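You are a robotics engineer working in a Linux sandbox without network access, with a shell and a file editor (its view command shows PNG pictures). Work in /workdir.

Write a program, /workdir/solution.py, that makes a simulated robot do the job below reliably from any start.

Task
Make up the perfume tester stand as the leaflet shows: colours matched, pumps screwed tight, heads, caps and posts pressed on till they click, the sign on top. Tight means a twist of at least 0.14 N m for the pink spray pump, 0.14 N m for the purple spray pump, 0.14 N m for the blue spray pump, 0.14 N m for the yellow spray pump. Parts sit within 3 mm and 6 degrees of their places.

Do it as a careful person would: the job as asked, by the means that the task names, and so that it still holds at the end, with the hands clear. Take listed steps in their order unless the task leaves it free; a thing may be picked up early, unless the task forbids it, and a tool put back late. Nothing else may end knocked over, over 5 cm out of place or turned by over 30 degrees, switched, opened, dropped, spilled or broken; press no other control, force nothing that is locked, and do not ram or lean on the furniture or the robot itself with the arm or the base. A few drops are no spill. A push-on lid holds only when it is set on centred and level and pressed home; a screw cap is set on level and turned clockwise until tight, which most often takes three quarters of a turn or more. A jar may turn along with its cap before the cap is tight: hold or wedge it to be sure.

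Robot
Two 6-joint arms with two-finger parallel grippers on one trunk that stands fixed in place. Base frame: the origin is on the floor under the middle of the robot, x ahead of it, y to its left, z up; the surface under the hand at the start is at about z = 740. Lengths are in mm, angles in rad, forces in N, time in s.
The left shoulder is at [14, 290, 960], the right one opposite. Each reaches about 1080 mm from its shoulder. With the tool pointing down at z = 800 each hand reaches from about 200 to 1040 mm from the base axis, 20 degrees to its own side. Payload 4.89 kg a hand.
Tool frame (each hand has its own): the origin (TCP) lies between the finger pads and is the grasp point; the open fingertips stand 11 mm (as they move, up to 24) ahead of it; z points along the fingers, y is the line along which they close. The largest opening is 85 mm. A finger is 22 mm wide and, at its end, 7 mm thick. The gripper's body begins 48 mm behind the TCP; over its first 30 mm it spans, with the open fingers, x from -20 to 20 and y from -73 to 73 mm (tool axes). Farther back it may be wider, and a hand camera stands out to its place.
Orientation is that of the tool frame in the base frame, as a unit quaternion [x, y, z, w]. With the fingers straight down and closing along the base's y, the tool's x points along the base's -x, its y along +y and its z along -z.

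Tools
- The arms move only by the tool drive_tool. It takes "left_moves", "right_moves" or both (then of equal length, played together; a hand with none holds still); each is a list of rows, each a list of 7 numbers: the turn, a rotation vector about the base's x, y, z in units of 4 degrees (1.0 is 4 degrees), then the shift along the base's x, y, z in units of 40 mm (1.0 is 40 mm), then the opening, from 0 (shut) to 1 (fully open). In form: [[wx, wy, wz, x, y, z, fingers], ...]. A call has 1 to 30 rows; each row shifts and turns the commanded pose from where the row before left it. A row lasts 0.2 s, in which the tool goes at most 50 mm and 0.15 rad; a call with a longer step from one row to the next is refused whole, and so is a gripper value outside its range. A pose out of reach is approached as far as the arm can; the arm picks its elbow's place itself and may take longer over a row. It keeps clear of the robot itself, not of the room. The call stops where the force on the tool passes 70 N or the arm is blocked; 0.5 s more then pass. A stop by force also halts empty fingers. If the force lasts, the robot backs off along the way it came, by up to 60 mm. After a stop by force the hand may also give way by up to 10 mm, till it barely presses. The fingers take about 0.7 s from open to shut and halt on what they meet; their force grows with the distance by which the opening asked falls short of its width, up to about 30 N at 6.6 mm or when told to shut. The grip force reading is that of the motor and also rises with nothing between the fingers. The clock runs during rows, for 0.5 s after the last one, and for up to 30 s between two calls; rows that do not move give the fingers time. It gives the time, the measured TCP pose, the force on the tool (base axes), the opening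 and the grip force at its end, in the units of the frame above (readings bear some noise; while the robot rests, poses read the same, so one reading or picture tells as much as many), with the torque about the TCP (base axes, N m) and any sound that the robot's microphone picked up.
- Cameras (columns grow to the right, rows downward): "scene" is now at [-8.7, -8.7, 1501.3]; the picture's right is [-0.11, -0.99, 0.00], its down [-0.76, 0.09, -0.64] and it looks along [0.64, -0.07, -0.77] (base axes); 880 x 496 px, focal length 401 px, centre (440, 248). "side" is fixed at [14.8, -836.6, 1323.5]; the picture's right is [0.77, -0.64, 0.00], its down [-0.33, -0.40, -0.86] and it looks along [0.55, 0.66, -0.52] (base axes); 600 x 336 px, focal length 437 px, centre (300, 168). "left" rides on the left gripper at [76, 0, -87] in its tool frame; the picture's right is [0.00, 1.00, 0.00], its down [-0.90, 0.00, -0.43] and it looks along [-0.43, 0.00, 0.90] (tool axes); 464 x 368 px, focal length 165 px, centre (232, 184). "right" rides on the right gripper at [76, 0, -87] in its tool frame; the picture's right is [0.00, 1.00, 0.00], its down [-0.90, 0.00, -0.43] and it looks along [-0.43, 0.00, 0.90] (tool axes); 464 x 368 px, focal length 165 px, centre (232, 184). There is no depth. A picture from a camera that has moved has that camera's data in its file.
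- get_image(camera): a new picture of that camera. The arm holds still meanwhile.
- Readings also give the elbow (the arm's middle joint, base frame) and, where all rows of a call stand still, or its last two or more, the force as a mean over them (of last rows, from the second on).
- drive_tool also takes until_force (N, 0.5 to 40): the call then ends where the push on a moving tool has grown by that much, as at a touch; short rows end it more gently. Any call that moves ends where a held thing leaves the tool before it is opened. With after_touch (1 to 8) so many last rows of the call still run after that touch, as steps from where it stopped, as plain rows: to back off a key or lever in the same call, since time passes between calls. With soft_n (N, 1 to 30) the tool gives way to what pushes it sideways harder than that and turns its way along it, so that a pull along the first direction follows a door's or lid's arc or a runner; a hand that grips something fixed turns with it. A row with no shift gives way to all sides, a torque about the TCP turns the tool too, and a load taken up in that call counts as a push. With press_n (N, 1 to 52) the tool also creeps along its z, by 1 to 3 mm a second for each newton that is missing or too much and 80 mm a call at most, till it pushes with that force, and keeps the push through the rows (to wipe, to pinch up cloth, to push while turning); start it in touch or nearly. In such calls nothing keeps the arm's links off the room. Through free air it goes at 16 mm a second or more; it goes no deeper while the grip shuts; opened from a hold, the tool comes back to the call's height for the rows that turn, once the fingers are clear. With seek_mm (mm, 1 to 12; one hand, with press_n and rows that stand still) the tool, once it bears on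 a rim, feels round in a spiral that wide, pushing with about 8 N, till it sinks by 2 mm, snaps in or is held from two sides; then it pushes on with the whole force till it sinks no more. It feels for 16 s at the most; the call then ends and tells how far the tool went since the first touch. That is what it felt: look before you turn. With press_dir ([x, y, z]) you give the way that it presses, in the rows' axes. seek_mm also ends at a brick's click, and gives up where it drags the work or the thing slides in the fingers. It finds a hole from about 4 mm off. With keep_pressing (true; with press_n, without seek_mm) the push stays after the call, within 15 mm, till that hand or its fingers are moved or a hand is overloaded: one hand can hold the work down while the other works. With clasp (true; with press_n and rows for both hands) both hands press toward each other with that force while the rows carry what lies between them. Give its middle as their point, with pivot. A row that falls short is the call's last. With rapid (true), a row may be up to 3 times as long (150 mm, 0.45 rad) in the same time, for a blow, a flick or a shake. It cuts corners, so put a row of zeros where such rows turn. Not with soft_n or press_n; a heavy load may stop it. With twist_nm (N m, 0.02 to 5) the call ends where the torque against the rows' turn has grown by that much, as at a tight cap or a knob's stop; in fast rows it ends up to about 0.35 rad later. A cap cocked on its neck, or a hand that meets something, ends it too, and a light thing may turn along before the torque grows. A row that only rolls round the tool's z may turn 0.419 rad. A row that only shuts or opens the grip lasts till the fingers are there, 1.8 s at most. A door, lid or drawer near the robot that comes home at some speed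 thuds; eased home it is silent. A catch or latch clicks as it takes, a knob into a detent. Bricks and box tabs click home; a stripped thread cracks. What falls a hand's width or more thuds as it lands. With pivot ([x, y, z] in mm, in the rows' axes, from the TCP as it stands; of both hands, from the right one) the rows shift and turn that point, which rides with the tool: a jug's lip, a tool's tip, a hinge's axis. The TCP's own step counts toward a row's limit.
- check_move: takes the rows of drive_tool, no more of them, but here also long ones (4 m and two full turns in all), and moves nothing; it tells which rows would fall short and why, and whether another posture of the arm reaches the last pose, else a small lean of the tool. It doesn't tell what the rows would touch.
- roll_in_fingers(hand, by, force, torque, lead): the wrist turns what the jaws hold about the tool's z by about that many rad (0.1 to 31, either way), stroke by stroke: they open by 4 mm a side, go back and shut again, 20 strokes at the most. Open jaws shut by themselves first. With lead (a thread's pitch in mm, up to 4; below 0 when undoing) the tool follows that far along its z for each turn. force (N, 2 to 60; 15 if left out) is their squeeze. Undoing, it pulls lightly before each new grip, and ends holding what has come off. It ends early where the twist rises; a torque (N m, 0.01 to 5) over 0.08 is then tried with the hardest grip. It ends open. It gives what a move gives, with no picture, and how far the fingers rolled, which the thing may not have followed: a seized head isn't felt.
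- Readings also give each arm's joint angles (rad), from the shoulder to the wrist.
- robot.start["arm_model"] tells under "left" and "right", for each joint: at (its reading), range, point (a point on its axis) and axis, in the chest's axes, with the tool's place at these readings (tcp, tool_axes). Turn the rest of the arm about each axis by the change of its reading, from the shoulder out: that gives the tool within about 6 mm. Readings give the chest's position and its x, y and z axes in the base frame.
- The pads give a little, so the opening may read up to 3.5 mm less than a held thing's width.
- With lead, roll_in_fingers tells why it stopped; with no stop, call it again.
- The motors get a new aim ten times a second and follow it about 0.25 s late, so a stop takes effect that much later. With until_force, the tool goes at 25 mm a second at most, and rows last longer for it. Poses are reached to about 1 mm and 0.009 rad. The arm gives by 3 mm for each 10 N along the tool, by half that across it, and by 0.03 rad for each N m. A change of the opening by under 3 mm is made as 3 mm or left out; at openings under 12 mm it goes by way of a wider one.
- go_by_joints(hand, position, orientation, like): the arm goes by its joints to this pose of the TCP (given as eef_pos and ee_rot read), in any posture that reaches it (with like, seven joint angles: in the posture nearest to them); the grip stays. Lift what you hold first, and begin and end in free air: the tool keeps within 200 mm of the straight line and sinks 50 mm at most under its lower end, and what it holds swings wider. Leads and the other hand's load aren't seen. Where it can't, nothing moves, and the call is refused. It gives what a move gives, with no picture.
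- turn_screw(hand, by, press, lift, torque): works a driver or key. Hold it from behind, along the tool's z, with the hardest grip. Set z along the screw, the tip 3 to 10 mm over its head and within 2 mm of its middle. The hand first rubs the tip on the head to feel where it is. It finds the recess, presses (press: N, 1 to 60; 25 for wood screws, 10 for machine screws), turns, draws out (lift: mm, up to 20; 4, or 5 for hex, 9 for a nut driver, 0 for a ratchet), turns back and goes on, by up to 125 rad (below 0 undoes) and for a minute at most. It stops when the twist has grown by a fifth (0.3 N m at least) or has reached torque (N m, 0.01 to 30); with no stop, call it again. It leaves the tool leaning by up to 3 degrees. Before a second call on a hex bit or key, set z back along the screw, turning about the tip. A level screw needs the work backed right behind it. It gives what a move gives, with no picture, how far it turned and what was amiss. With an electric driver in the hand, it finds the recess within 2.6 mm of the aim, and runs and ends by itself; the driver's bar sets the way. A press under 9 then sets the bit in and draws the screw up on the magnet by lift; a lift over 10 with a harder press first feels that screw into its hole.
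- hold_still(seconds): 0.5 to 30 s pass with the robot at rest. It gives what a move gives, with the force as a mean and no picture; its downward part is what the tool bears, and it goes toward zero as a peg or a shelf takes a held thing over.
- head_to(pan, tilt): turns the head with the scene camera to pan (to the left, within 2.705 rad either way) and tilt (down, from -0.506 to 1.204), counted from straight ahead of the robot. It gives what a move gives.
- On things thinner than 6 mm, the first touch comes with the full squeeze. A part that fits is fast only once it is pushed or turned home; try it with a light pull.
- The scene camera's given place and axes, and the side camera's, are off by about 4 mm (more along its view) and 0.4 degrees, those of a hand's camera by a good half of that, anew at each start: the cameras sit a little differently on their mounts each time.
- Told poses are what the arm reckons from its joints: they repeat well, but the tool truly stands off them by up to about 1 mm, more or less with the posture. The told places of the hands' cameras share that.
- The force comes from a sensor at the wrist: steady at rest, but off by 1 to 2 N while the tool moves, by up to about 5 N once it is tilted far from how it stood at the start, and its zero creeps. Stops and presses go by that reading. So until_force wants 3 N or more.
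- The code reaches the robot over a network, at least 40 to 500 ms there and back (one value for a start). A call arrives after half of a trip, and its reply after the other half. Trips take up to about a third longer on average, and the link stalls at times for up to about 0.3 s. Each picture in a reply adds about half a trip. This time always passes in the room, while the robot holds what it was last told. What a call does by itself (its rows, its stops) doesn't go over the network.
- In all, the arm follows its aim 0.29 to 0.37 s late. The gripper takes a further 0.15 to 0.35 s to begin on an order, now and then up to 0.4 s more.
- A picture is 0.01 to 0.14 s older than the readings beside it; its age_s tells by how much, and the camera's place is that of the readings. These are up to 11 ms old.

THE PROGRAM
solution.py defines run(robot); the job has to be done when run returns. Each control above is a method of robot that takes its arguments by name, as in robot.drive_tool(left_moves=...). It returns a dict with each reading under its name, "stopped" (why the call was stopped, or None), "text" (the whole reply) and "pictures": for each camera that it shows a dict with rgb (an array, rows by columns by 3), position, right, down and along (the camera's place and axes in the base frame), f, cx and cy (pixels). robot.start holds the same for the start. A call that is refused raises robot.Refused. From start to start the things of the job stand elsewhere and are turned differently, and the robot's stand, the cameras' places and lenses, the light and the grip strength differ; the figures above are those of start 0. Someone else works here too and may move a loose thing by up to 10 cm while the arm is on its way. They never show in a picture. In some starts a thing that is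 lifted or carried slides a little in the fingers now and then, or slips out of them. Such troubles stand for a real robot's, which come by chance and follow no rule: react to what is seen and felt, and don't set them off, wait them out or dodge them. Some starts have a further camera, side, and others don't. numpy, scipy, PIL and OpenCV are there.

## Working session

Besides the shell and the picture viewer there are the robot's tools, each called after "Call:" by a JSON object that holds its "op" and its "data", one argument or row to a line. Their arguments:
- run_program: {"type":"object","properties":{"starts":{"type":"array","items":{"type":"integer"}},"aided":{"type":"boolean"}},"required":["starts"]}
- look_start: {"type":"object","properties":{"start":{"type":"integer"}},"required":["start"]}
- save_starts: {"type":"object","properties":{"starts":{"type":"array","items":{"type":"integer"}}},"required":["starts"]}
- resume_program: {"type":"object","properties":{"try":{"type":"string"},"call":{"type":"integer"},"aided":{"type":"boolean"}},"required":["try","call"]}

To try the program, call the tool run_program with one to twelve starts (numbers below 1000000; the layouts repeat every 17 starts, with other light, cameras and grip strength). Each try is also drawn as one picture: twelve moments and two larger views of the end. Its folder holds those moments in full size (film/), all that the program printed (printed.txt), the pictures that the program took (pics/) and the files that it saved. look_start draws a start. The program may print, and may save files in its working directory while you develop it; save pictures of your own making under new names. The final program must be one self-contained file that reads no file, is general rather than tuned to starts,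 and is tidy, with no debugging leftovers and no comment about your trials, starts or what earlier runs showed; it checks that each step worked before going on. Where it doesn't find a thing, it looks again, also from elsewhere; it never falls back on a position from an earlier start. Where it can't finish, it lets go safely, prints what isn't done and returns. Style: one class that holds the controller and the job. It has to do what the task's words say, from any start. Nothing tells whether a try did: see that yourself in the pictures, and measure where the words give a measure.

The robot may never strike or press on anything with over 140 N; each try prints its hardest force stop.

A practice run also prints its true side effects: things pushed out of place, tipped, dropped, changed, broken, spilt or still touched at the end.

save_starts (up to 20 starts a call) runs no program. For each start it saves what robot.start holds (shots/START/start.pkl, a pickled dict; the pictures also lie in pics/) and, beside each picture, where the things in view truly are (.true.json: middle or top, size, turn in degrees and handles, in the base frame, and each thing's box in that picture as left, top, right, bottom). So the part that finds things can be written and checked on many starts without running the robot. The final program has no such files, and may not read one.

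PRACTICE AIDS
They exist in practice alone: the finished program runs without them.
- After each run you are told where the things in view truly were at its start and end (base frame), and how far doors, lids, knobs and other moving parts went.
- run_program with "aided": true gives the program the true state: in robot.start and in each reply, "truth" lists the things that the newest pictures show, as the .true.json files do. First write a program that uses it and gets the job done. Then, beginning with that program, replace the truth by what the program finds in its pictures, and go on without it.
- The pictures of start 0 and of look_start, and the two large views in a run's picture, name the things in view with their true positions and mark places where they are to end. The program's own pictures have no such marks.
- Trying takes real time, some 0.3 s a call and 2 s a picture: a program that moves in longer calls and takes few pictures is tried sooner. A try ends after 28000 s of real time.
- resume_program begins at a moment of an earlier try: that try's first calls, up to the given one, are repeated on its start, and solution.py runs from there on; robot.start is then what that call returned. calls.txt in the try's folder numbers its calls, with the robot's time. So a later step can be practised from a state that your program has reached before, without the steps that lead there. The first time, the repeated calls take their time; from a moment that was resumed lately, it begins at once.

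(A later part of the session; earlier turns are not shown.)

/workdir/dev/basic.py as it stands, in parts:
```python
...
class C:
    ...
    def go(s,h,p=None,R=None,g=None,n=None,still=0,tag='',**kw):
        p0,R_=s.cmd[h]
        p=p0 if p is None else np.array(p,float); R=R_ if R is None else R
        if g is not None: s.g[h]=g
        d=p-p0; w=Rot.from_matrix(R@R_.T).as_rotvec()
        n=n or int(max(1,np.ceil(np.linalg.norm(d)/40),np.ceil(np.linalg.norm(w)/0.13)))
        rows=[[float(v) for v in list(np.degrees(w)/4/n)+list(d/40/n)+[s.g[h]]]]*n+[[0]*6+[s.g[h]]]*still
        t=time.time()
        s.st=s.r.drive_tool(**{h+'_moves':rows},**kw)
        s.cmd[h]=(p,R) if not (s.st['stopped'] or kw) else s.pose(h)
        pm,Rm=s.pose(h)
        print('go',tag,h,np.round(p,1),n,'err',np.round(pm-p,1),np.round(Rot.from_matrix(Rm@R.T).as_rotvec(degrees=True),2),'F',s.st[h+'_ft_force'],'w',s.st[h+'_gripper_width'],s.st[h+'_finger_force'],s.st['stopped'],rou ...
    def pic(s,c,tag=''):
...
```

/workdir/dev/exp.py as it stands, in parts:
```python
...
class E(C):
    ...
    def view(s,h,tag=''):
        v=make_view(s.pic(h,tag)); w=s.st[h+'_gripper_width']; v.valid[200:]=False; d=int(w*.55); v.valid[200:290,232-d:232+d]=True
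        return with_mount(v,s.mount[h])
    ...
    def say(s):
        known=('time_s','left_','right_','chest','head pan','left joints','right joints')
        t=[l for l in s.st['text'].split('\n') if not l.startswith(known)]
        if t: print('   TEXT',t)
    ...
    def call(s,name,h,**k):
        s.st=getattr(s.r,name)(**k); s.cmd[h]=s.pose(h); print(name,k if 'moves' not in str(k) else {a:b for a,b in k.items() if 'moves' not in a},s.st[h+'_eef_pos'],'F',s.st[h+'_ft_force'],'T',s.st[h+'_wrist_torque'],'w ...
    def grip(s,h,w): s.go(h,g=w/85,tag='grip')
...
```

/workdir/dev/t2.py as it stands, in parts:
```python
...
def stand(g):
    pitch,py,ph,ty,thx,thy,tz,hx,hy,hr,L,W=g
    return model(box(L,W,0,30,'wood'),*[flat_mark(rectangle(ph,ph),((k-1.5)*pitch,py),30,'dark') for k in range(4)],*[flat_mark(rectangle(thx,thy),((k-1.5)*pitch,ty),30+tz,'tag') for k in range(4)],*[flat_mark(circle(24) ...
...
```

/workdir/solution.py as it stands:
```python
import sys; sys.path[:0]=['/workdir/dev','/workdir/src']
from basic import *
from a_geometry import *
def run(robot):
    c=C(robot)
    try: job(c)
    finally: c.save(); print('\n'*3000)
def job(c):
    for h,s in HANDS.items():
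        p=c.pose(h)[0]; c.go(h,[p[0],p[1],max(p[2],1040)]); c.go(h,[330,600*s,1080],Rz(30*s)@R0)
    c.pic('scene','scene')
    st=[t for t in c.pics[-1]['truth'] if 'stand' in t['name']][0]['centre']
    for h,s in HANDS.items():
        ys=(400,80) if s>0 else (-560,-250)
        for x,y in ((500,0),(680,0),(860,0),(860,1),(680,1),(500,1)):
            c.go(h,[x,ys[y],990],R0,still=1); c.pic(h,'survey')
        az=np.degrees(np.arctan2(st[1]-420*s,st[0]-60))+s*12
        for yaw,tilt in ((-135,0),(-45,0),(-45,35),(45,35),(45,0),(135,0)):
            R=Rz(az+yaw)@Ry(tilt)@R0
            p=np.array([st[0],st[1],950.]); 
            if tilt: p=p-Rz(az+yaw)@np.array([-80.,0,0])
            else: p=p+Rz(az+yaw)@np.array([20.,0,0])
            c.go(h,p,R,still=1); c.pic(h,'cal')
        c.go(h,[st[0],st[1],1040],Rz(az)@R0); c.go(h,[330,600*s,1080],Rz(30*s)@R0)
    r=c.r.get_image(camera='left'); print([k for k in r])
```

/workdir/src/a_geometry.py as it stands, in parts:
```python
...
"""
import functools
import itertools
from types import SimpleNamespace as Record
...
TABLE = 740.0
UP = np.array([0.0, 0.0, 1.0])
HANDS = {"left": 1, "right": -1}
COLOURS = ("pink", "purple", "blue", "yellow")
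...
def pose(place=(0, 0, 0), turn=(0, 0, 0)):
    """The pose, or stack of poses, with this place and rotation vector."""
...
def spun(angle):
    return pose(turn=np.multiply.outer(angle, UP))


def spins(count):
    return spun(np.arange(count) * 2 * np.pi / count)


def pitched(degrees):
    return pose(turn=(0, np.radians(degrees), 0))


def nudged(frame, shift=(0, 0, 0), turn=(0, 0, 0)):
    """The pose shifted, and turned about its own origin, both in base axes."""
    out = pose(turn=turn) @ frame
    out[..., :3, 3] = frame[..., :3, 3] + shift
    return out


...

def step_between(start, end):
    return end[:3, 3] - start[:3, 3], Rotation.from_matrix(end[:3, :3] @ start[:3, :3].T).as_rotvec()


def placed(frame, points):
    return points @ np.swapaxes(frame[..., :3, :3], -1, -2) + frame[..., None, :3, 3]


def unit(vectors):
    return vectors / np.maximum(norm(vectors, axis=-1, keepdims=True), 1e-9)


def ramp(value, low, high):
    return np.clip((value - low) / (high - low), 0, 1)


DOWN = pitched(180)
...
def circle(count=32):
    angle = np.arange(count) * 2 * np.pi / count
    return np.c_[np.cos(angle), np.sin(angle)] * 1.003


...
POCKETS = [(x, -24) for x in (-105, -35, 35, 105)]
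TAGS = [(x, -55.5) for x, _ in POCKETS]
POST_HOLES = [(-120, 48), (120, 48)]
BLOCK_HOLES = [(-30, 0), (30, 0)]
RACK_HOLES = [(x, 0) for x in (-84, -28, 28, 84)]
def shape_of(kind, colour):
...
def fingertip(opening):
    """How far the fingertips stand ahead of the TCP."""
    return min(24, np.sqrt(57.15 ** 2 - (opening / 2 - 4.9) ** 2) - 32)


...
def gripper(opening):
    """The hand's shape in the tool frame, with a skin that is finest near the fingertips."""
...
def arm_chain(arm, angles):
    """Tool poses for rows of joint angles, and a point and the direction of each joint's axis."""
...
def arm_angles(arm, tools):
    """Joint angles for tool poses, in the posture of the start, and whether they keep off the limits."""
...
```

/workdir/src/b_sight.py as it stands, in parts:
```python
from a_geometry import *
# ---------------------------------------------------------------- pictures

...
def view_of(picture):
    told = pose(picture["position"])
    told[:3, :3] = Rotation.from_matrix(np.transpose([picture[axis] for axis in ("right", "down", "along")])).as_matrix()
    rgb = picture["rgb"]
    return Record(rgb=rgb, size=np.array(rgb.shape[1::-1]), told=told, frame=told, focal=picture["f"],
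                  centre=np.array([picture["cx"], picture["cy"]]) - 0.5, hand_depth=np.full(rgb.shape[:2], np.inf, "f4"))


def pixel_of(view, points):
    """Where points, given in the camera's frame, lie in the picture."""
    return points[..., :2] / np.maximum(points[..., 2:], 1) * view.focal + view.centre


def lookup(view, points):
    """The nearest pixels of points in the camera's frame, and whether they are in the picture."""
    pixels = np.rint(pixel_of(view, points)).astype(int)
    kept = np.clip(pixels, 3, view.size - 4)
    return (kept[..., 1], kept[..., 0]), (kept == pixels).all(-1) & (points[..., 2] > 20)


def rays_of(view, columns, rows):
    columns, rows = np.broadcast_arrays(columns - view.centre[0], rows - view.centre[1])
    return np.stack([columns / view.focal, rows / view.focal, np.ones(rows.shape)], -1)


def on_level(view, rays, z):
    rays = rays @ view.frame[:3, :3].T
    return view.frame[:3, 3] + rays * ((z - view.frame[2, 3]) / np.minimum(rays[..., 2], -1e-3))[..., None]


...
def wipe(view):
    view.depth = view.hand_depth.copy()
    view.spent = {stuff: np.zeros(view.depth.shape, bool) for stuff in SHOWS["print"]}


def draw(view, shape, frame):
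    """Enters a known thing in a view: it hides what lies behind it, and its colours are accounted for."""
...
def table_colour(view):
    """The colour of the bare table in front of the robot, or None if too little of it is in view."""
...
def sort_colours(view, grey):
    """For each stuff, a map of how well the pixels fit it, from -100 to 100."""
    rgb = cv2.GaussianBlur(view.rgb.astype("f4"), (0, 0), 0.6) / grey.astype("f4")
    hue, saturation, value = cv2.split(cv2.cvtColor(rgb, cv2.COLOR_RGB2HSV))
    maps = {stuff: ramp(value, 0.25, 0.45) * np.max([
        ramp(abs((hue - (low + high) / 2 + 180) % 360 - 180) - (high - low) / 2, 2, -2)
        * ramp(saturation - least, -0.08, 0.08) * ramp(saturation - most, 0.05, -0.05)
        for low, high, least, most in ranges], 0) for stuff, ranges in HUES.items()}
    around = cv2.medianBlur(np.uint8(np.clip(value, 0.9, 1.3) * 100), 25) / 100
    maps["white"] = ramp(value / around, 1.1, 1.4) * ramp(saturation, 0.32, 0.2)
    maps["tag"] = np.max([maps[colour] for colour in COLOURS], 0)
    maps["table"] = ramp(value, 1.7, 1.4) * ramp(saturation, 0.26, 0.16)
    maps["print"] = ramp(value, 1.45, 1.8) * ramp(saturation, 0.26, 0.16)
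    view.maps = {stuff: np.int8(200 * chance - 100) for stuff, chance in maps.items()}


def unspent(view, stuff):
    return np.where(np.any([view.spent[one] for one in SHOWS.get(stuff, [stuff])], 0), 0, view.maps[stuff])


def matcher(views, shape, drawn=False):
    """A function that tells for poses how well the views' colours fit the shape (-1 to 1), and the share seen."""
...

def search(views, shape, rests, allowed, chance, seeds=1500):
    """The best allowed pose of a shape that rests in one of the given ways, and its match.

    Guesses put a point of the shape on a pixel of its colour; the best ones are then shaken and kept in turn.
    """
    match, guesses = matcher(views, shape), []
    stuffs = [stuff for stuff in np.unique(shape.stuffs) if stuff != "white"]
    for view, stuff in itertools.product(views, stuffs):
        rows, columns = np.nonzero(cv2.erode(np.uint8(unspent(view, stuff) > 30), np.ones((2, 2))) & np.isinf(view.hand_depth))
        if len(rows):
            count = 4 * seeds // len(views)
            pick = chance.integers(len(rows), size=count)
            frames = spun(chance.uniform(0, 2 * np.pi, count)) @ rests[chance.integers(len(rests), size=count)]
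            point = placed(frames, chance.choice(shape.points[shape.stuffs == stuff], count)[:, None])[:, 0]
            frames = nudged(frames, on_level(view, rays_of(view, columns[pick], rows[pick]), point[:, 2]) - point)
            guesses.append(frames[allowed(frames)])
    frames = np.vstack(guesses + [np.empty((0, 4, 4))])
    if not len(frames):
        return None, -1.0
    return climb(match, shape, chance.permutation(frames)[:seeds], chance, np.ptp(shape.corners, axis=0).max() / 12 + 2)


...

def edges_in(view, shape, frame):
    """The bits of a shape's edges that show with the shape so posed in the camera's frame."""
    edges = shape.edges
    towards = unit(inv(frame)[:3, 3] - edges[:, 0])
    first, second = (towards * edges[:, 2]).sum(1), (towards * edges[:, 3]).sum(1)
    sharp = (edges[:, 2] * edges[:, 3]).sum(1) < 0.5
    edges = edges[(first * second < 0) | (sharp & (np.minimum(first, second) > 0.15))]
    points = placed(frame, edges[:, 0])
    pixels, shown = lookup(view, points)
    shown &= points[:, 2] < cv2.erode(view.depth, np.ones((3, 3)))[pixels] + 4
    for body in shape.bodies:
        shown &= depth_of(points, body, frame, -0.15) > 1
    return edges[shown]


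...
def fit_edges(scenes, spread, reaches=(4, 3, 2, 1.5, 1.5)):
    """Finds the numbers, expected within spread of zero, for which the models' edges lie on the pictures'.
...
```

View /workdir/view/a.png

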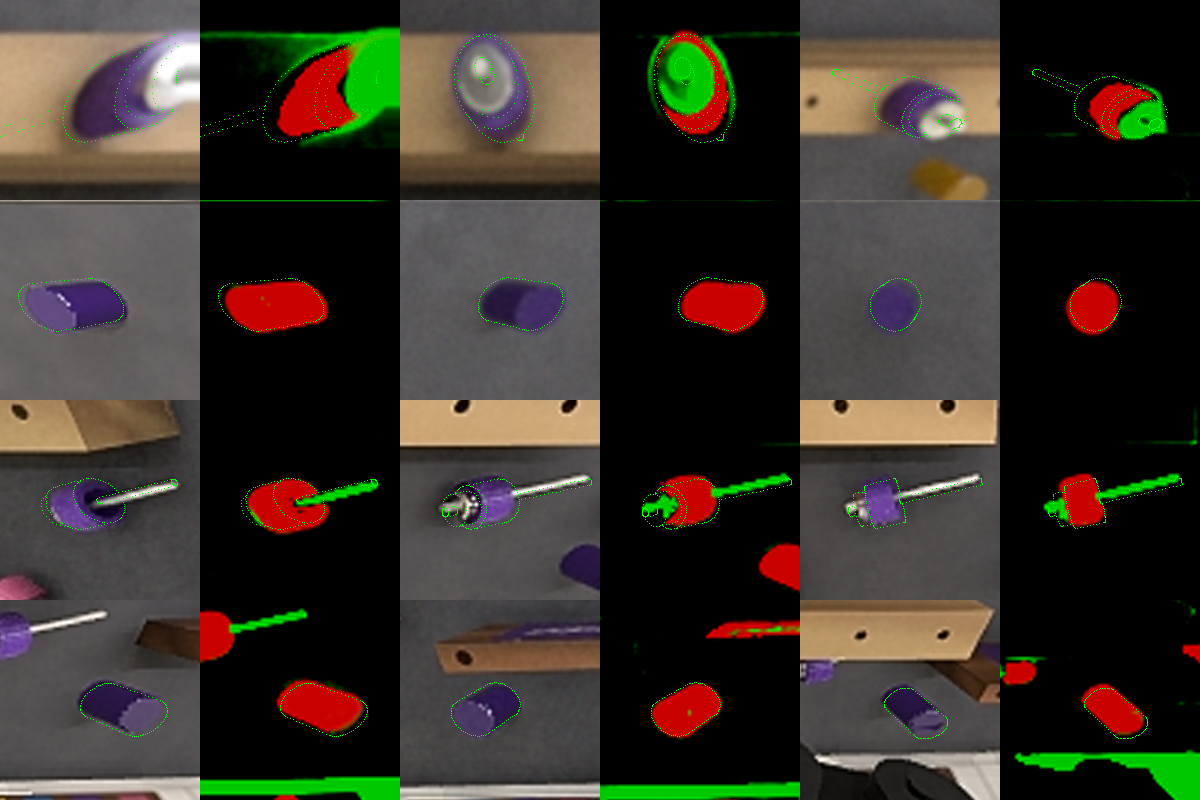

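```bash
cd /workdir; python - <<'E'
p='src/b_sight.py'; s=open(p).read()
a=s.index('def search('); b=s.index('def edges_in')
s=s[:a]+'''def guesses_for(views, shape, rests, chance, count=6000):
    """Poses in which a shape rests in one of the given ways with a point of it on a pixel of that point's colour."""
    guesses, count = [np.empty((0, 4, 4))], count // len(views)
    for view, stuff in itertools.product(views, sorted(set(shape.stuffs) - {"white"})):
        rows, columns = np.nonzero(cv2.erode(np.uint8(unspent(view, stuff) > 30), np.ones((2, 2))) & np.isinf(view.hand_depth))
        if len(rows):
            pick = chance.integers(len(rows), size=count)
            frames = spun(chance.uniform(0, 2 * np.pi, count)) @ rests[chance.integers(len(rests), size=count)]
            point = placed(frames, chance.choice(shape.points[shape.stuffs == stuff], count)[:, None])[:, 0]
            guesses.append(nudged(frames, on_level(view, rays_of(view, columns[pick], rows[pick]), point[:, 2]) - point))
    return chance.permutation(np.vstack(guesses))


def climb(match, shape, frames, chance, stride, plane=np.eye(3)):
    """Shakes the best of some poses in the plane of two axes, ever more gently; gives the best pose and its match."""
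    radius = norm(shape.corners[:, :2], axis=1).max() + np.ptp(shape.corners[:, 2]) / 4
    score = match(frames)[0]
    while True:
        order = np.argsort(-score)[:400]
        rivals = np.tril(norm(frames[order, None, :3, 3] - frames[order, :3, 3], axis=2) < 30, -1).sum(1)
        order = order[rivals < (5 if stride > 2 else 24)][:24]
        frames, score = frames[order], score[order]
        if stride < 0.7:
            return frames[0], score[0]
        shake = chance.normal(0, stride, (240, 3))
        more = nudged(frames[np.arange(240) % len(frames)], shake * (1, 1, 0) @ plane, shake * UP @ plane * 1.5 / radius)
        frames, score, stride = np.vstack([frames, more]), np.r_[score, match(more)[0]], stride * 0.65


'''+s[b:]
s=s.replace('''    maps["white"] = ramp(value / around, 1.1, 1.4) * ramp(saturation, 0.32, 0.2)''','''    maps["white"] = cv2.dilate(ramp(value / around, 1.1, 1.4) * ramp(saturation, 0.32, 0.2), np.ones((3, 3)))''')
open(p,'w').write(s)
p='src/a_geometry.py'; s=open(p).read()
s=s.replace("import functools\n","import copy\nimport functools\n")
s=s.replace('''def step_between''','''def drawn_back(tool, distance):
    return tool @ pose(np.multiply.outer(distance, -UP))


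def step_between''')
open(p,'w').write(s)
E
cat > src/c_job.py <<'E'
from b_sight import *
# ---------------------------------------------------------------- the job

SEATING = {  # heights over the seat: at the last look, at the rim, and where a light push ends; the push that clicks
    "bottle": Record(gap=48, rim=22, rest=0, push=0), "pump": Record(gap=80, rim=13, rest=8, push=0),
    "head": Record(gap=45, rim=6, rest=5.7, push=30), "cap": Record(gap=45, rim=9, rest=2, push=30),
    "post": Record(gap=42, rim=19.5, rest=2, push=45), "sign": Record(gap=45, rim=24, rest=0, push=0)}
HOLDS = {  # a point of the part, the tool's lean from its axis, how far the tips pass the point, the width, the cost
    "bottle": [((0, 0, 55), 0, 7, 36, 0), ((0, 0, 55), -45, 9, 36, 3), ((0, 0, 55), 45, 9, 36, 3), ((0, 0, 55), 90, 14, 36, 4)],
    "pump": [((0, 0, 13), 0, 9, 29.4, 0), ((0, 0, 13), -45, 7, 29.4, 1), ((0, 0, 12), 90, 9, 29.4, 3), ((0, 0, 13), 45, 7, 29.4, 5)],
    "head": [((0, 0, 12), 0, 8, 15.8, 0), ((0, 0, 15), -45, 7, 15.8, 4), ((0, 0, 15), 45, 7, 15.8, 4), ((0, 0, 13), 90, 6, 15.8, 5)],
    "cap": [((0, 0, 24), 0, 12, 27.4, 0), ((0, 0, 22), -45, 6, 27.4, 4), ((0, 0, 22), 45, 6, 27.4, 4), ((0, 0, 20), 90, 10, 27.4, 5)],
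    "post": [((0, 0, 125), 0, 8, 7.2, 0), ((0, 0, 100), 45, 9, 14, 4), ((0, 0, 80), 90, 5, 14, 5)],
    "sign": [((-28, 0, 40), 0, 15, 18, 0), ((-28, 0, 40), 45, 10, 18, 4), ((-28, 0, 40), -45, 10, 18, 4)]}
LYING = {"bottle": 18, "pump": 14.7, "head": 7.9, "cap": 13.7, "post": 7}
SYMMETRY = {"bottle": 4, "sign": 2}
TWIST = 0.2
APPROACH = 45
FOUND = 0.12


class Job:
    def __init__(self, robot):
        self.robot, self.reading = robot, robot.start
        self.chance = np.random.default_rng(0)
        self.hands = [self.new_hand(name) for name in HANDS]
        self.greys, self.floor, self.daring = {}, TABLE + 200, 0
        kinds = [(kind, None) for kind in ("leaflet", "stand", "rack", "block", "sign", "post", "post")]
        kinds += itertools.product(("bottle", "pump", "cap", "head"), COLOURS)
        self.things = [Record(number=number, name=f"{colour or 'the'} {kind}", kind=kind, colour=colour,
                              shape=shape_of(kind, colour), frame=None, known=False, mounted=False, done=False)
                       for number, (kind, colour) in enumerate(kinds)]
        self.stand, self.pockets = self.thing("stand"), {}

    def new_hand(self, name):
        start, joints = self.robot.start, self.robot.start["arm_model"][name]
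        real = norm(joints["axis"], axis=1) > 0.5
        points, axes, zero, limits = (np.array(joints[key])[real] for key in ("point", "axis", "at", "range"))
        chest, tool = pose(start["chest position"]), pose(joints["tcp"])
        chest[:3, :3], tool[:3, :3] = np.transpose(start["chest axes"]), np.transpose(joints["tool_axes"])
        hand = Record(name=name, side=HANDS[name], sag=0.0, twist=np.eye(4), opening=85, held=None, load=None, parked=False,
                      arm=Record(chest=chest, tool=tool, points=points, axes=unit(axes), zero=zero, limits=limits))
        hand.aim = self.tool(hand)
        hand.camera = inv(hand.aim) @ view_of(start["pictures"][name]).told
        return hand

    def all_of(self, kind):
        return [thing for thing in self.things if thing.kind == kind]

    def thing(self, kind, colour=None):
        return next(thing for thing in self.all_of(kind) if thing.colour == colour)

    def around(self, without=()):
        """The things whose places are known, less some."""
        return [thing for thing in self.things if thing.known and all(thing is not other for other in without)]

    def column(self, part):
        """The parts of this part's colour that are on the stand."""
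        return [thing for thing in self.things if thing.mounted and part.colour and thing.colour == part.colour]

    # ------------------------------------------------------------ moving

    def tool(self, hand):
        turn = Rotation.from_quat(self.reading[hand.name + "_ee_rot"]).as_rotvec()
        return pose(self.reading[hand.name + "_eef_pos"] + UP * hand.sag, turn)

    def width(self, hand):
        return self.reading[hand.name + "_gripper_width"]

    def drive(self, hand, *targets, pace=45, rest=0, **options):
        """Moves through the poses in straight lines. Tells whether a touch, if one was asked for, ended the move."""
        rows, heard = [], ""
        for target in targets:
            shift, turn = step_between(hand.aim, target)
            count = int(np.ceil(max(norm(shift) / pace, norm(turn) / 0.14, 1e-3)))
            rows += [np.r_[np.degrees(turn) / 4 / count, shift / 40 / count, hand.opening / 85].tolist()] * count
            hand.aim = target
        rows += [[0.0] * 6 + [hand.opening / 85]] * rest
        for first in range(0, len(rows), 30):
            self.reading = self.robot.drive_tool(**{hand.name + "_moves": rows[first:first + 30]}, **options)
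            heard += self.reading["text"]
            if self.reading["stopped"]:
                break
        self.clicked, stopped = "snap" in heard or "click" in heard, self.reading["stopped"]
        if stopped:
            hand.aim = self.tool(hand)
        if stopped and "as was asked" not in stopped:
            raise RuntimeError(stopped)
        return bool(stopped)

    def settle(self, hand, target, **options):
        """Goes to a pose and corrects until the readings agree with it."""
        for _ in range(4):
            if self.drive(hand, target, rest=1, **options):
                return True
            hand.aim = self.tool(hand)
            if norm(step_between(hand.aim, target)[0][:2]) < 0.25:
                break
        return False

    def set_fingers(self, hand, opening):
        hand.opening = min(opening, 85)
        self.drive(hand, rest=2)

    def room(self, tools, opening, without=(), load=np.empty((0, 3))):
        """For each pose, the least gap between the hand, with any load, and the things around; and its lowest point."""
        points = placed(tools, np.vstack([gripper(round(opening)).skin, load]))
        gaps = self.cloud(without).query(points, distance_upper_bound=30)[0].min(1)
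        return np.minimum(gaps, 30), points[..., 2].min(1)

    def cloud(self, without=()):
        return cKDTree(np.vstack([np.zeros((1, 3))] + [placed(thing.frame, thing.shape.skin) for thing in self.around(without)]),
                       balanced_tree=False)

    def strain(self, hand, tools, without=()):
        """For each pose, how awkward it is for the arm: infinite if out of reach or if the wrist would hit something."""
        angles, reached = arm_angles(hand.arm, tools)
        joints = arm_chain(hand.arm, angles)[1]
        wrist = np.stack([drawn_back(tools, 242)[:, :3, 3], joints[:, 4], joints[:, 3],
                          0.75 * joints[:, 3] + 0.25 * joints[:, 2]], 1)
        gaps = np.minimum(self.cloud(without).query(wrist, distance_upper_bound=100)[0], wrist[..., 2] - TABLE).min(1)
        fits = reached & (gaps > 72) & (abs(wrist[..., 1]).max(1) < 800) & (hand.side * wrist[..., 1] > -480).all(1)
        cost = 3 * ramp(gaps, 100, 72) + 2 * ramp(abs(angles[:, 5]), 1.8, 3) + 4 * ramp(abs(angles[:, 4] - np.pi / 2), 0.8, 1.5)
        return np.where(fits, cost + 2 * ramp(angles[:, 2], 0.9, 0.3) + 2 * ramp(-hand.side * tools[:, 1, 3], 0, 400), np.inf)

    def travel(self, hand, target):
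        """Goes up, across over all loose things, and down to the pose, with the other hand out of the way."""
        for other in self.hands:
            if other is not hand and not other.parked:
                self.park(other)
        self.cross(hand, target)

    def cross(self, hand, target):
        hand.parked, ends = False, np.array([hand.aim, target])
        angles = arm_angles(hand.arm, ends)[0]
        turns = arm_chain(hand.arm, np.linspace(*angles, 21))[0]
        sweep = 20 * max(norm(step_between(*pair)[1]) for pair in zip(turns, turns[1:]))
        count = 2 + int(max(norm(step_between(*ends)[0]) / 44, sweep / 0.135))
        path, line = arm_chain(hand.arm, np.linspace(*angles, count))[0], np.linspace(*ends[:, :3, 3], count)
        load = placed(hand.load, hand.held.shape.skin[::4]) if hand.held else np.empty((0, 3))
        for height in np.arange(self.floor, 1200, 20):
            path[:, :3, 3] = np.maximum(line, (-np.inf, -np.inf, height))
            gaps, lowest = self.room(path, self.width(hand), load=load)
            if gaps.min() > 25 and lowest.min() > self.floor:
                break
        self.drive(hand, *path, target, rest=1)
        hand.aim = self.tool(hand)
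        if norm(step_between(hand.aim, target)[0]) > 8:
            raise RuntimeError("the arm fell short")

    def park(self, hand):
        self.cross(hand, nudged(DOWN, (330, 600 * hand.side, 1080), UP * 0.5 * hand.side))
        hand.parked = True

    # ------------------------------------------------------------ seeing

    def look(self, hand=None):
        """A picture from a hand's camera or, without a hand, from the head's."""
        name = hand.name if hand else "scene"
        view = view_of(self.robot.get_image(camera=name)["pictures"][name])
        view.hand = hand
        wipe(view)
        if hand:
            self.align(view)
            hand.aim = nudged(view.told @ inv(hand.camera), UP * hand.sag)
            draw(view, gripper(round(self.width(hand))), hand.aim)
            view.hand_depth = view.depth
        grey = table_colour(view)
        greys = self.greys.setdefault(name, [])
        if grey is not None:
            greys.append(grey)
        sort_colours(view, np.median(greys, 0) if greys else np.full(3, 90.0))
        return view

    def align(self, view):
        if view.hand:
            view.frame = nudged(view.told @ view.hand.twist, UP * view.hand.sag)

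    def compose(self, views, without=()):
        """Enters all known and held things in the views, less some."""
        for view in views:
            wipe(view)
            for thing in self.around(without):
                draw(view, thing.shape, thing.frame)
            if view.hand and view.hand.held and all(view.hand.held is not other for other in without):
                draw(view, view.hand.held.shape, view.hand.aim @ view.hand.load)

    def rests(self, thing, upset):
        """The ways a thing may rest on the table, and its poses in the holes of a holder."""
        holder, holes = {"pump": ("rack", [(*at, 64) for at in RACK_HOLES]),
                         "post": ("block", [(*at, 25.5) for at in BLOCK_HOLES])}.get(thing.kind, (None, None))
        rests = [] if holder else [np.eye(4)]
        if thing.kind in LYING and (upset or holder):
            rests.append(pose(UP * LYING[thing.kind]) @ pitched(90))
        if thing.kind == "sign" and upset:
            rests.append(pose(UP * 9, (np.pi / 2, 0, 0)))
        held = self.thing(holder).frame @ pose(holes) if holder and self.thing(holder).known else np.empty((0, 4, 4))
        return pose(UP * TABLE) @ np.array(rests), held

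    def search(self, thing, views, reach=np.inf):
        """The pose of a thing that fits the views' colours best, within reach of its last place, and its match."""
        rests, held = self.rests(thing, thing.frame is not None)
        frames = guesses_for(views, thing.shape, rests, self.chance)
        allowed = (abs(frames[:, :2, 3] - (700, 0)) < (420, 750)).all(1)
        if thing.kind == "leaflet":
            allowed &= frames[:, 0, 0] > 0.8
        if thing.frame is not None:
            allowed &= norm(frames[:, :2, 3] - thing.frame[:2, 3], axis=1) < reach
        match, size = matcher(views, thing.shape), np.ptp(thing.shape.corners, axis=0).max()
        found = [climb(match, thing.shape, frames, self.chance, stride)
                 for frames, stride in ((frames[allowed][:1500], size / 12 + 2), (held, 2)) if len(frames)]
        return max(found, key=lambda one: one[1], default=(None, -1))

    def spot(self, things, views, reach=np.inf):
        """Finds things that look alike. Each order is tried, as the first one found takes its pixels from the rest."""
        trials = []
        for order in itertools.permutations(things):
            trial, copies = [], [copy.copy(view) for view in views]
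            for view in copies:
                view.depth, view.spent = view.depth.copy(), copy.deepcopy(view.spent)
            for thing in order:
                frame, score = self.search(thing, copies, reach)
                if score > FOUND:
                    trial.append((thing, frame, score))
                    for view in copies:
                        draw(view, thing.shape, frame)
            trials.append(trial)
        for thing, frame, _ in max(trials, key=lambda trial: sum(score for *_, score in trial)):
            self.put(thing, frame)
            for view in views:
                draw(view, thing.shape, frame)

    def put(self, thing, frame):
        """Notes a thing's pose. What is mounted moves with the stand."""
        if thing is self.stand:
            for part in self.things:
                if part.mounted:
                    part.frame = frame @ inv(thing.frame) @ part.frame
        thing.frame, thing.known = frame, True

    def spot_missing(self, views, reach=np.inf):
        self.compose(views)
        for thing in self.things[1:]:
            if not thing.known and all(hand.held is not thing for hand in self.hands):
                twins = [other for other in self.all_of("cap") if thing.kind == "pump" and other.colour == thing.colour]
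                large = thing.kind in ("stand", "rack", "block", "sign")
                self.spot([thing] + [twin for twin in twins if not twin.known],
                          [view for view in views if view.hand or large], reach)

    def measure(self, things, views, spread):
        """Fits things by their edges, as one body, within a spread of shifts and turns. Tells the share confirmed."""
        def moved(numbers):
            return nudged(things[0].frame, numbers[:3], numbers[3:]) @ inv(things[0].frame)

        def scenes(numbers):
            return [(view, thing.shape, inv(view.frame) @ moved(numbers) @ thing.frame) for view in views for thing in things]

        self.compose(views, things)
        numbers, support = fit_edges(scenes, np.array(spread))
        if support > 0.3:
            change = moved(numbers)
            for thing in things:
                self.put(thing, change @ thing.frame)
        return support

    def refresh(self, view):
        """Notes which things have left their places, as far as the view shows, and looks for them nearby."""
        self.compose([view])
        for thing in self.around()[1:]:
            (score,), (share,) = matcher([view], thing.shape, drawn=True)(thing.frame[None])
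            if share > 0.45 and score < -0.3 and not thing.mounted:
                thing.known = False
        self.spot_missing([view], 130)

    def sweep(self, hand, stations):
        """Pictures from above the stations, as far as the hand gets there."""
        views = []
        for tool in stations:
            tools = nudged(np.tile(tool, (6, 1, 1)), np.outer(np.arange(6) * 25, UP))
            usable = np.isfinite(self.strain(hand, tools)) & (self.room(tools, 85)[0] > 25)
            if usable.any():
                self.travel(hand, tools[usable][0])
                views.append(self.look(hand))
        return views

    def survey(self, shift=(0, 0, 0)):
        views = []
        for hand, lanes in zip(self.hands, ((400, 80), (-560, -250))):
            places = [(x, lanes[0], 990) for x in (500, 680, 860)] + [(x, lanes[1], 990) for x in (860, 680, 500)]
            views += self.sweep(hand, pose(np.add(places, shift)) @ DOWN)
        return views

    def calibrate(self, hand):
        """Finds how the camera truly sits on the hand, and the hand's error in height, from views of the stand."""
        centre = self.stand.frame[:3, 3]
        bearing = np.arctan2(centre[1] - 420 * hand.side, centre[0] - 60) + 0.2 * hand.side
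        views = self.sweep(hand, [pose((*centre[:2], 950), UP * (bearing + np.radians(yaw))) @ pose((out, 0, 0)) @ pitched(180 + lean)
                                  for yaw, lean, out in ((-135, 0, 20), (-45, 0, 20), (-45, 35, 80), (45, 35, 80), (45, 0, 20), (135, 0, 20))])
        self.compose(views, [self.stand])
        self.put(self.stand, climb(matcher(views, self.stand.shape), self.stand.shape, self.stand.frame[None], self.chance, 5)[0])

        def scenes(numbers):
            frame = nudged(self.stand.frame, numbers[6:9], UP * numbers[9])
            return [(view, self.stand.shape, inv(view.frame @ pose(numbers[:3], numbers[3:6])) @ frame) for view in views]

        numbers, support = fit_edges(scenes, np.array([4, 4, 6, 0.01, 0.01, 0.01, 4, 4, 2, 0.02]), (5, 4, 3, 2, 1.5, 1.5))
        if len(views) < 3 or support < 0.6:
            raise RuntimeError("the stand isn't seen clearly")
        hand.twist, hand.sag = hand.twist @ pose(numbers[:3], numbers[3:6]), hand.sag - numbers[8]
        hand.aim = self.tool(hand)
        self.put(self.stand, nudged(self.stand.frame, numbers[6:9] * (1, 1, 0), UP * numbers[9]))
        return views

    def read_tags(self, views):
        """Gives each colour the pocket with its tag."""
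        votes = np.zeros((len(COLOURS), len(TAGS)))
        for view in views:
            pixels, inside = lookup(view, placed(inv(view.frame) @ self.stand.frame, np.c_[TAGS, np.full(len(TAGS), 30)]))
            votes += [view.maps[colour][pixels] * inside for colour in COLOURS]
        order = max(itertools.permutations(range(len(TAGS))), key=lambda order: votes[range(len(COLOURS)), order].sum())
        self.pockets = {colour: POCKETS[index] for colour, index in zip(COLOURS, order)}

    def get_bearings(self):
        for hand in self.hands:
            self.park(hand)
        views = [self.look()]
        self.spot([self.thing("leaflet")], views)
        views += self.survey()
        self.compose(views)
        self.spot([self.stand], views)
        if not self.stand.known:
            raise RuntimeError("the stand isn't found")
        close = [view for hand in self.hands[::-1] for view in self.calibrate(hand)]
        for view in views + close:
            self.align(view)
        self.read_tags(close)
        self.spot_missing(views + close[::3])
        self.floor = TABLE + 100

    def locate(self, part):
        """Looks for a part that isn't where it was: first around its last place, then over the whole table."""
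        if part.frame is not None:
            hand = self.hands[int(part.frame[1, 3] < self.stand.frame[1, 3])]
            centre = np.clip(part.frame[:2, 3], (450, -600), (860, 600))
            stations = pose((*centre, 960)) @ spun(np.radians([-70, 0, 70])) @ pose((30, 0, 0)) @ DOWN
            self.spot_missing(self.sweep(hand, stations), 300)
        for shift in ((0, 0, 0), (60, 110, 20)):
            if not part.known:
                self.spot_missing(self.survey(shift))
        if not part.known:
            raise RuntimeError("it isn't found")

    # ------------------------------------------------------------ grasping

    def seat_of(self, part):
        """The pose in which a part is to end."""
        if part.kind == "bottle":
            return self.stand.frame @ pose((*self.pockets[part.colour], 8))
        if part.kind == "post":
            return self.stand.frame @ pose((*POST_HOLES[part is self.all_of("post")[0]], 30))
        if part.kind == "sign":
            return self.stand.frame @ pose((0, POST_HOLES[0][1], 145.5))
        return self.thing("bottle", part.colour).frame @ pose(UP * {"pump": 72, "head": 101, "cap": 92}[part.kind])

    def hold_costs(self, tools, opening, without):
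        """For each pose, the cost of the squeeze there and on the way in for the open hand; infinite if it can't be."""
        gaps, lowest = self.room(drawn_back(tools[:, None], np.array([0, 20, APPROACH])).reshape(-1, 4, 4), opening, without)
        gaps, lowest = gaps.reshape(-1, 3).min(1), lowest.reshape(-1, 3).min(1)
        return np.where((gaps > 3) & (lowest > TABLE + 0.5), 6 * ramp(gaps, 10, 3) + 2 * ramp(gaps, 25, 10), np.inf)

    def best_tool(self, tools, opening, without, hands):
        """For each hand, the least cost among the poses, and the number of that pose."""
        tools = tools.copy()
        costs = np.array([np.maximum(*self.strain(hand, np.vstack([tools, drawn_back(tools, 90)]), without).reshape(2, -1))
                          for hand in hands])
        usable = np.isfinite(costs).any(0)
        if usable.any():
            costs[:, usable] += self.hold_costs(tools[usable], opening, without)
        costs += self.daring * self.chance.random(costs.shape)
        return zip(costs.min(1), costs.argmin(1))

    def plan(self, part, goal, hands=None):
        """The cheapest way to take a part to a goal, or None."""
        best, turns, hands = None, spins(SYMMETRY.get(part.kind, 24)), hands or self.hands
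        for point, lean, bite, width, cost in HOLDS[part.kind]:
            hold = pose(point) @ pitched(180 + lean) @ pose(UP * (bite - fingertip(width)))
            grasps = part.frame @ turns @ hold
            level = np.flatnonzero((abs(grasps[:, 2, 1]) < 0.2) & (grasps[:, 2, 2] < 0.1))
            if not len(level) or best and best.cost < cost:
                continue
            picks = self.best_tool(grasps[level], width + 12, [part], hands)
            drops = self.best_tool(goal @ turns @ hold, width + 9, [part] + self.column(part), hands)
            for hand, (pick_cost, pick), (drop_cost, drop) in zip(hands, picks, drops):
                total = cost + pick_cost + drop_cost + 0.7 * hand.parked
                if total < (best.cost if best else np.inf):
                    best = Record(cost=total, hand=hand, hold=hold, width=width, grasp=grasps[level[pick]], spin=turns[drop])
        return best

    def grasp_near(self, part, plan):
        """The planned grasp, fitted to where the part is now."""
        grasps = part.frame @ spins(SYMMETRY.get(part.kind, 720)) @ plan.hold
        return grasps[np.argmax((grasps[:, :3, :3] * plan.grasp[:3, :3]).sum((1, 2)))]

    def sight(self, part, hand):
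        """Looks at a loose part from close by and measures it. Tells whether it is still about where it was."""
        view, before = self.look(hand), part.frame
        self.compose([view], [part])
        frame, score = climb(matcher([view], part.shape), part.shape, part.frame[None], self.chance, 3)
        part.frame, part.known = frame, score > FOUND
        part.known = part.known and self.measure([part], [view], (2, 2, 0.3, 0, 0, 0.05)) > 0.3
        if not part.known:
            part.frame = before
        self.refresh(view)
        return part.known and norm(part.frame[:3, 3] - before[:3, 3]) < 10

    def fetch(self, part, plan):
        """Takes a part as planned and lifts it."""
        hand = plan.hand
        hand.opening = 85
        self.travel(hand, drawn_back(plan.grasp, 100))
        if not self.sight(part, hand):
            raise RuntimeError("it has moved")
        hand.opening = plan.width + 12
        self.drive(hand, rest=4)
        if self.drive(hand, drawn_back(self.grasp_near(part, plan), APPROACH), rest=1, until_force=6) or not self.sight(part, hand):
            raise RuntimeError("it has moved")
        grasp = self.grasp_near(part, plan)
        self.settle(hand, drawn_back(grasp, APPROACH - 5))
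        self.drive(hand, drawn_back(grasp, 5), pace=5, until_force=5) or self.drive(hand, grasp, pace=2, rest=1, until_force=5)
        hand.aim = self.tool(hand)
        if norm(step_between(hand.aim, grasp)[0]) > 3:
            raise RuntimeError("the fingers met something")
        self.set_fingers(hand, 0)
        if not -4 < self.width(hand) - plan.width < 1.5:
            raise RuntimeError("the fingers missed it")
        load = inv(plan.hold)
        load[2, 3] += (inv(hand.aim) @ grasp)[2, 3]
        hand.held, hand.load, hand.grip, part.known = part, load, self.width(hand), False
        self.drive(hand, nudged(hand.aim, UP * 30), pace=10)

    def measure_load(self, hand, view):
        """Finds how the held part sits in the fingers now."""
        part = hand.held
        self.compose([view], [part])
        expected = hand.aim @ hand.load
        plane = hand.aim[:3, [2, 0, 1]].T
        fits = []
        for frame in (expected, climb(matcher([view], part.shape), part.shape, expected[None], self.chance, 4, plane)[0]):
            def load(numbers, start=inv(hand.aim) @ frame):
                return pose(UP * 15 + numbers[:3], numbers[3:]) @ pose(UP * -15) @ start

            numbers, support = fit_edges(lambda numbers: [(view, part.shape, inv(view.frame) @ hand.aim @ load(numbers))],
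                                         np.array([2, 0.5, 1, 0.005, 0.02, 0.005]))
            fits.append((support + 0.08 * (frame is expected), load(numbers)))
        support, load = max(fits, key=lambda fit: fit[0])
        if support > 0.3:
            hand.load = load
        return support

    def release(self, hand):
        """Lets go of what the hand holds, and draws back."""
        if hand.held:
            self.put(hand.held, self.tool(hand) @ hand.load)
        hand.held = None
        self.set_fingers(hand, round(self.width(hand)) + 10)
        self.drive(hand, drawn_back(hand.aim, APPROACH), pace=15)

    # ------------------------------------------------------------ assembling

    def sight_stand(self, view, part):
        """Measures the stand, and the bottle that a part belongs on, from close by."""
        if self.measure([self.stand], [view], (2, 2, 1.5, 0, 0, 0.01)) < 0.5:
            raise RuntimeError("the stand isn't where it was")
        if self.column(part):
            self.measure(self.column(part), [view], (1, 1, 0, 0, 0, 0.03))

    def insert(self, part, plan):
        """Sets the held part on its seat. Where it stops on the rim, it is lifted and tried a little to the side."""
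        hand, seating = plan.hand, SEATING[part.kind]

        def over(height, shift=(0, 0, 0)):
            return nudged(self.seat_of(part) @ plan.spin, UP * height + shift) @ inv(hand.load)

        self.travel(hand, over(seating.gap + 10))
        for _ in range(2):
            self.drive(hand, over(seating.gap), rest=1)
            view = self.look(hand)
            self.measure_load(hand, view)
            self.sight_stand(view, part)
            if norm(step_between(hand.aim, over(seating.gap))[0]) < 3:
                break
        for shift in [(0, 0, 0), *placed(spins(6), np.array([[1.3, 0, 0]]))[:, 0]]:
            if self.settle(hand, over(max(self.height(hand, part) - 3, 0) if not any(shift) else seating.rim + 3, shift)):
                break
            if not self.settle(hand, over(seating.rim + 3, shift), pace=4, until_force=4):
                self.drive(hand, over(seating.rest - 3, shift), pace=1.2, rest=1, until_force=4)
            if self.height(hand, part) < seating.rest + 2.5:
                return
            self.drive(hand, nudged(hand.aim, UP * 6))
        raise RuntimeError("it doesn't go in")

    def height(self, hand, part):
        """How high the held part is over its seat."""
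        return (self.tool(hand) @ hand.load - self.seat_of(part))[2, 3]

    def push(self, hand, depth, force):
        """Pushes down until it clicks, the force is reached or the depth is used up. Tells whether it clicked."""
        start = hand.aim = self.tool(hand)
        for step in np.arange(3, depth + force / 2.3, 3):
            if self.drive(hand, nudged(start, UP * -step), pace=1) or self.clicked:
                break
            if abs(self.reading[hand.name + "_ft_force"][2]) > force:
                break
        clicked = self.clicked
        self.drive(hand, nudged(hand.aim, UP * max(self.tool(hand)[2, 3] - hand.aim[2, 3], 0)))
        hand.aim = self.tool(hand)
        return clicked

    def from_above(self, part, tips, opening):
        """Brings a hand over a mounted part. Gives the hand, and its pose with the tips at that height on the part."""
        hold = pose(UP * (tips + fingertip(opening))) @ DOWN
        tools = part.frame @ spins(24) @ hold
        costs = [(cost + 2 * hand.parked, hand, tools[index]) for hand, (cost, index)
                 in zip(self.hands, self.best_tool(tools, opening, [part] + self.column(part), self.hands))]
        cost, hand, tool = min(costs, key=lambda one: one[0])
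        if not np.isfinite(cost):
            raise RuntimeError("there is no room over it")
        local = inv(part.frame) @ tool
        self.travel(hand, drawn_back(tool, APPROACH))
        self.set_fingers(hand, max(opening, 40))
        self.sight_stand(self.look(hand), part)
        self.set_fingers(hand, opening)
        self.settle(hand, drawn_back(part.frame @ local, APPROACH - 10))
        return hand, part.frame @ local

    def press(self, part):
        """Presses a part home with the shut fingertips."""
        hand, tool = self.from_above(part, part.shape.corners[:, 2].max(), 0)
        self.drive(hand, drawn_back(tool, 3), pace=5, until_force=5)
        clicked = self.push(hand, 10, 48)
        self.drive(hand, drawn_back(tool, APPROACH), pace=15)
        if not clicked:
            raise RuntimeError("it doesn't click")

    def screw(self, pump):
        """Turns a pump down until the twist is well over what counts as tight."""
        hand, tool = self.from_above(pump, 4, 42)
        if self.drive(hand, tool, pace=4, rest=1, until_force=6):
            raise RuntimeError("the fingers met something")
        self.set_fingers(hand, 0)
        for _ in range(5):
            self.reading = self.robot.roll_in_fingers(hand=hand.name, by=8, force=30, torque=TWIST, lead=3)
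            tight = "torque asked" in (self.reading["stopped"] or "")
            if tight:
                break
        hand.aim, hand.opening = self.tool(hand), 42
        self.drive(hand, rest=2)
        self.drive(hand, drawn_back(hand.aim, APPROACH), pace=15)
        if not tight:
            raise RuntimeError("it doesn't get tight")

    def inspect(self, part, hand):
        """Checks by sight that a part sits on its seat."""
        self.set_fingers(hand, max(hand.opening, 50))
        view = self.look(hand)
        part.frame = self.seat_of(part) @ inv(self.seat_of(part)) @ part.frame
        self.sight_stand(view, part)
        support = self.measure([part], [view], (0.5, 0.5, 4, 0, 0, 0.02))
        return support > 0.3 and norm((part.frame - self.seat_of(part))[:3, 3]) < 2.5

    def mount(self, part, plan):
        """Takes a part to its place and makes it fast."""
        hand, seating = plan.hand, SEATING[part.kind]
        self.fetch(part, plan)
        self.insert(part, plan)
        clicked = seating.push and self.push(hand, seating.rest + 1, seating.push)
        self.release(hand)
        part.frame, part.mounted = nudged(self.seat_of(part) @ plan.spin, UP * seating.rest * (not clicked)), True
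        if part.kind == "pump":
            self.screw(part)
        elif seating.push and not clicked:
            self.press(part)
        part.frame = self.seat_of(part) @ plan.spin
        hand = next(hand for hand in self.hands if not hand.parked)
        self.inspect(part, hand)
        part.frame, part.done = self.seat_of(part) @ plan.spin, True

    def recover(self):
        """Frees and raises the hands after a trouble."""
        for hand in self.hands:
            if not hand.parked:
                hand.aim = self.tool(hand)
                self.release(hand)

    def do_step(self, parts):
        """Mounts the parts of one step of the leaflet, the handiest first."""
        tries = {part.number: 0 for part in parts}
        while parts := [part for part in parts if not part.done and tries[part.number] < 4]:
            part = parts[0]
            try:
                for part in parts:
                    if not part.known:
                        self.locate(part)
                self.daring = min(tries[part.number] for part in parts)
                plans = [(self.plan(part, self.seat_of(part)), part) for part in parts]
                plan, part = min(plans, key=lambda one: (tries[one[1].number], one[0].cost if one[0] else np.inf))
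                if not plan:
                    raise RuntimeError("there is no way to take it")
                self.mount(part, plan)
            except (RuntimeError, self.robot.Refused) as trouble:
                print(f"{part.name}: {trouble}")
                tries[part.number] += 1
                self.recover()

    def run(self):
        self.get_bearings()
        for kind in SEATING:
            self.do_step(self.all_of(kind))
        for hand in self.hands:
            self.park(hand)
        print("Not done:", [thing.name for thing in self.things if thing.kind in SEATING and not thing.done])


def run(robot):
    Job(robot).run()
E
cat > src/d_dev.py <<'E'
import time as _time, traceback as _tb, pickle as _pk, os as _os, re as _re
np.set_printoptions(precision=2, suppress=True, linewidth=250)
def _s(a):
    if isinstance(a, Record):
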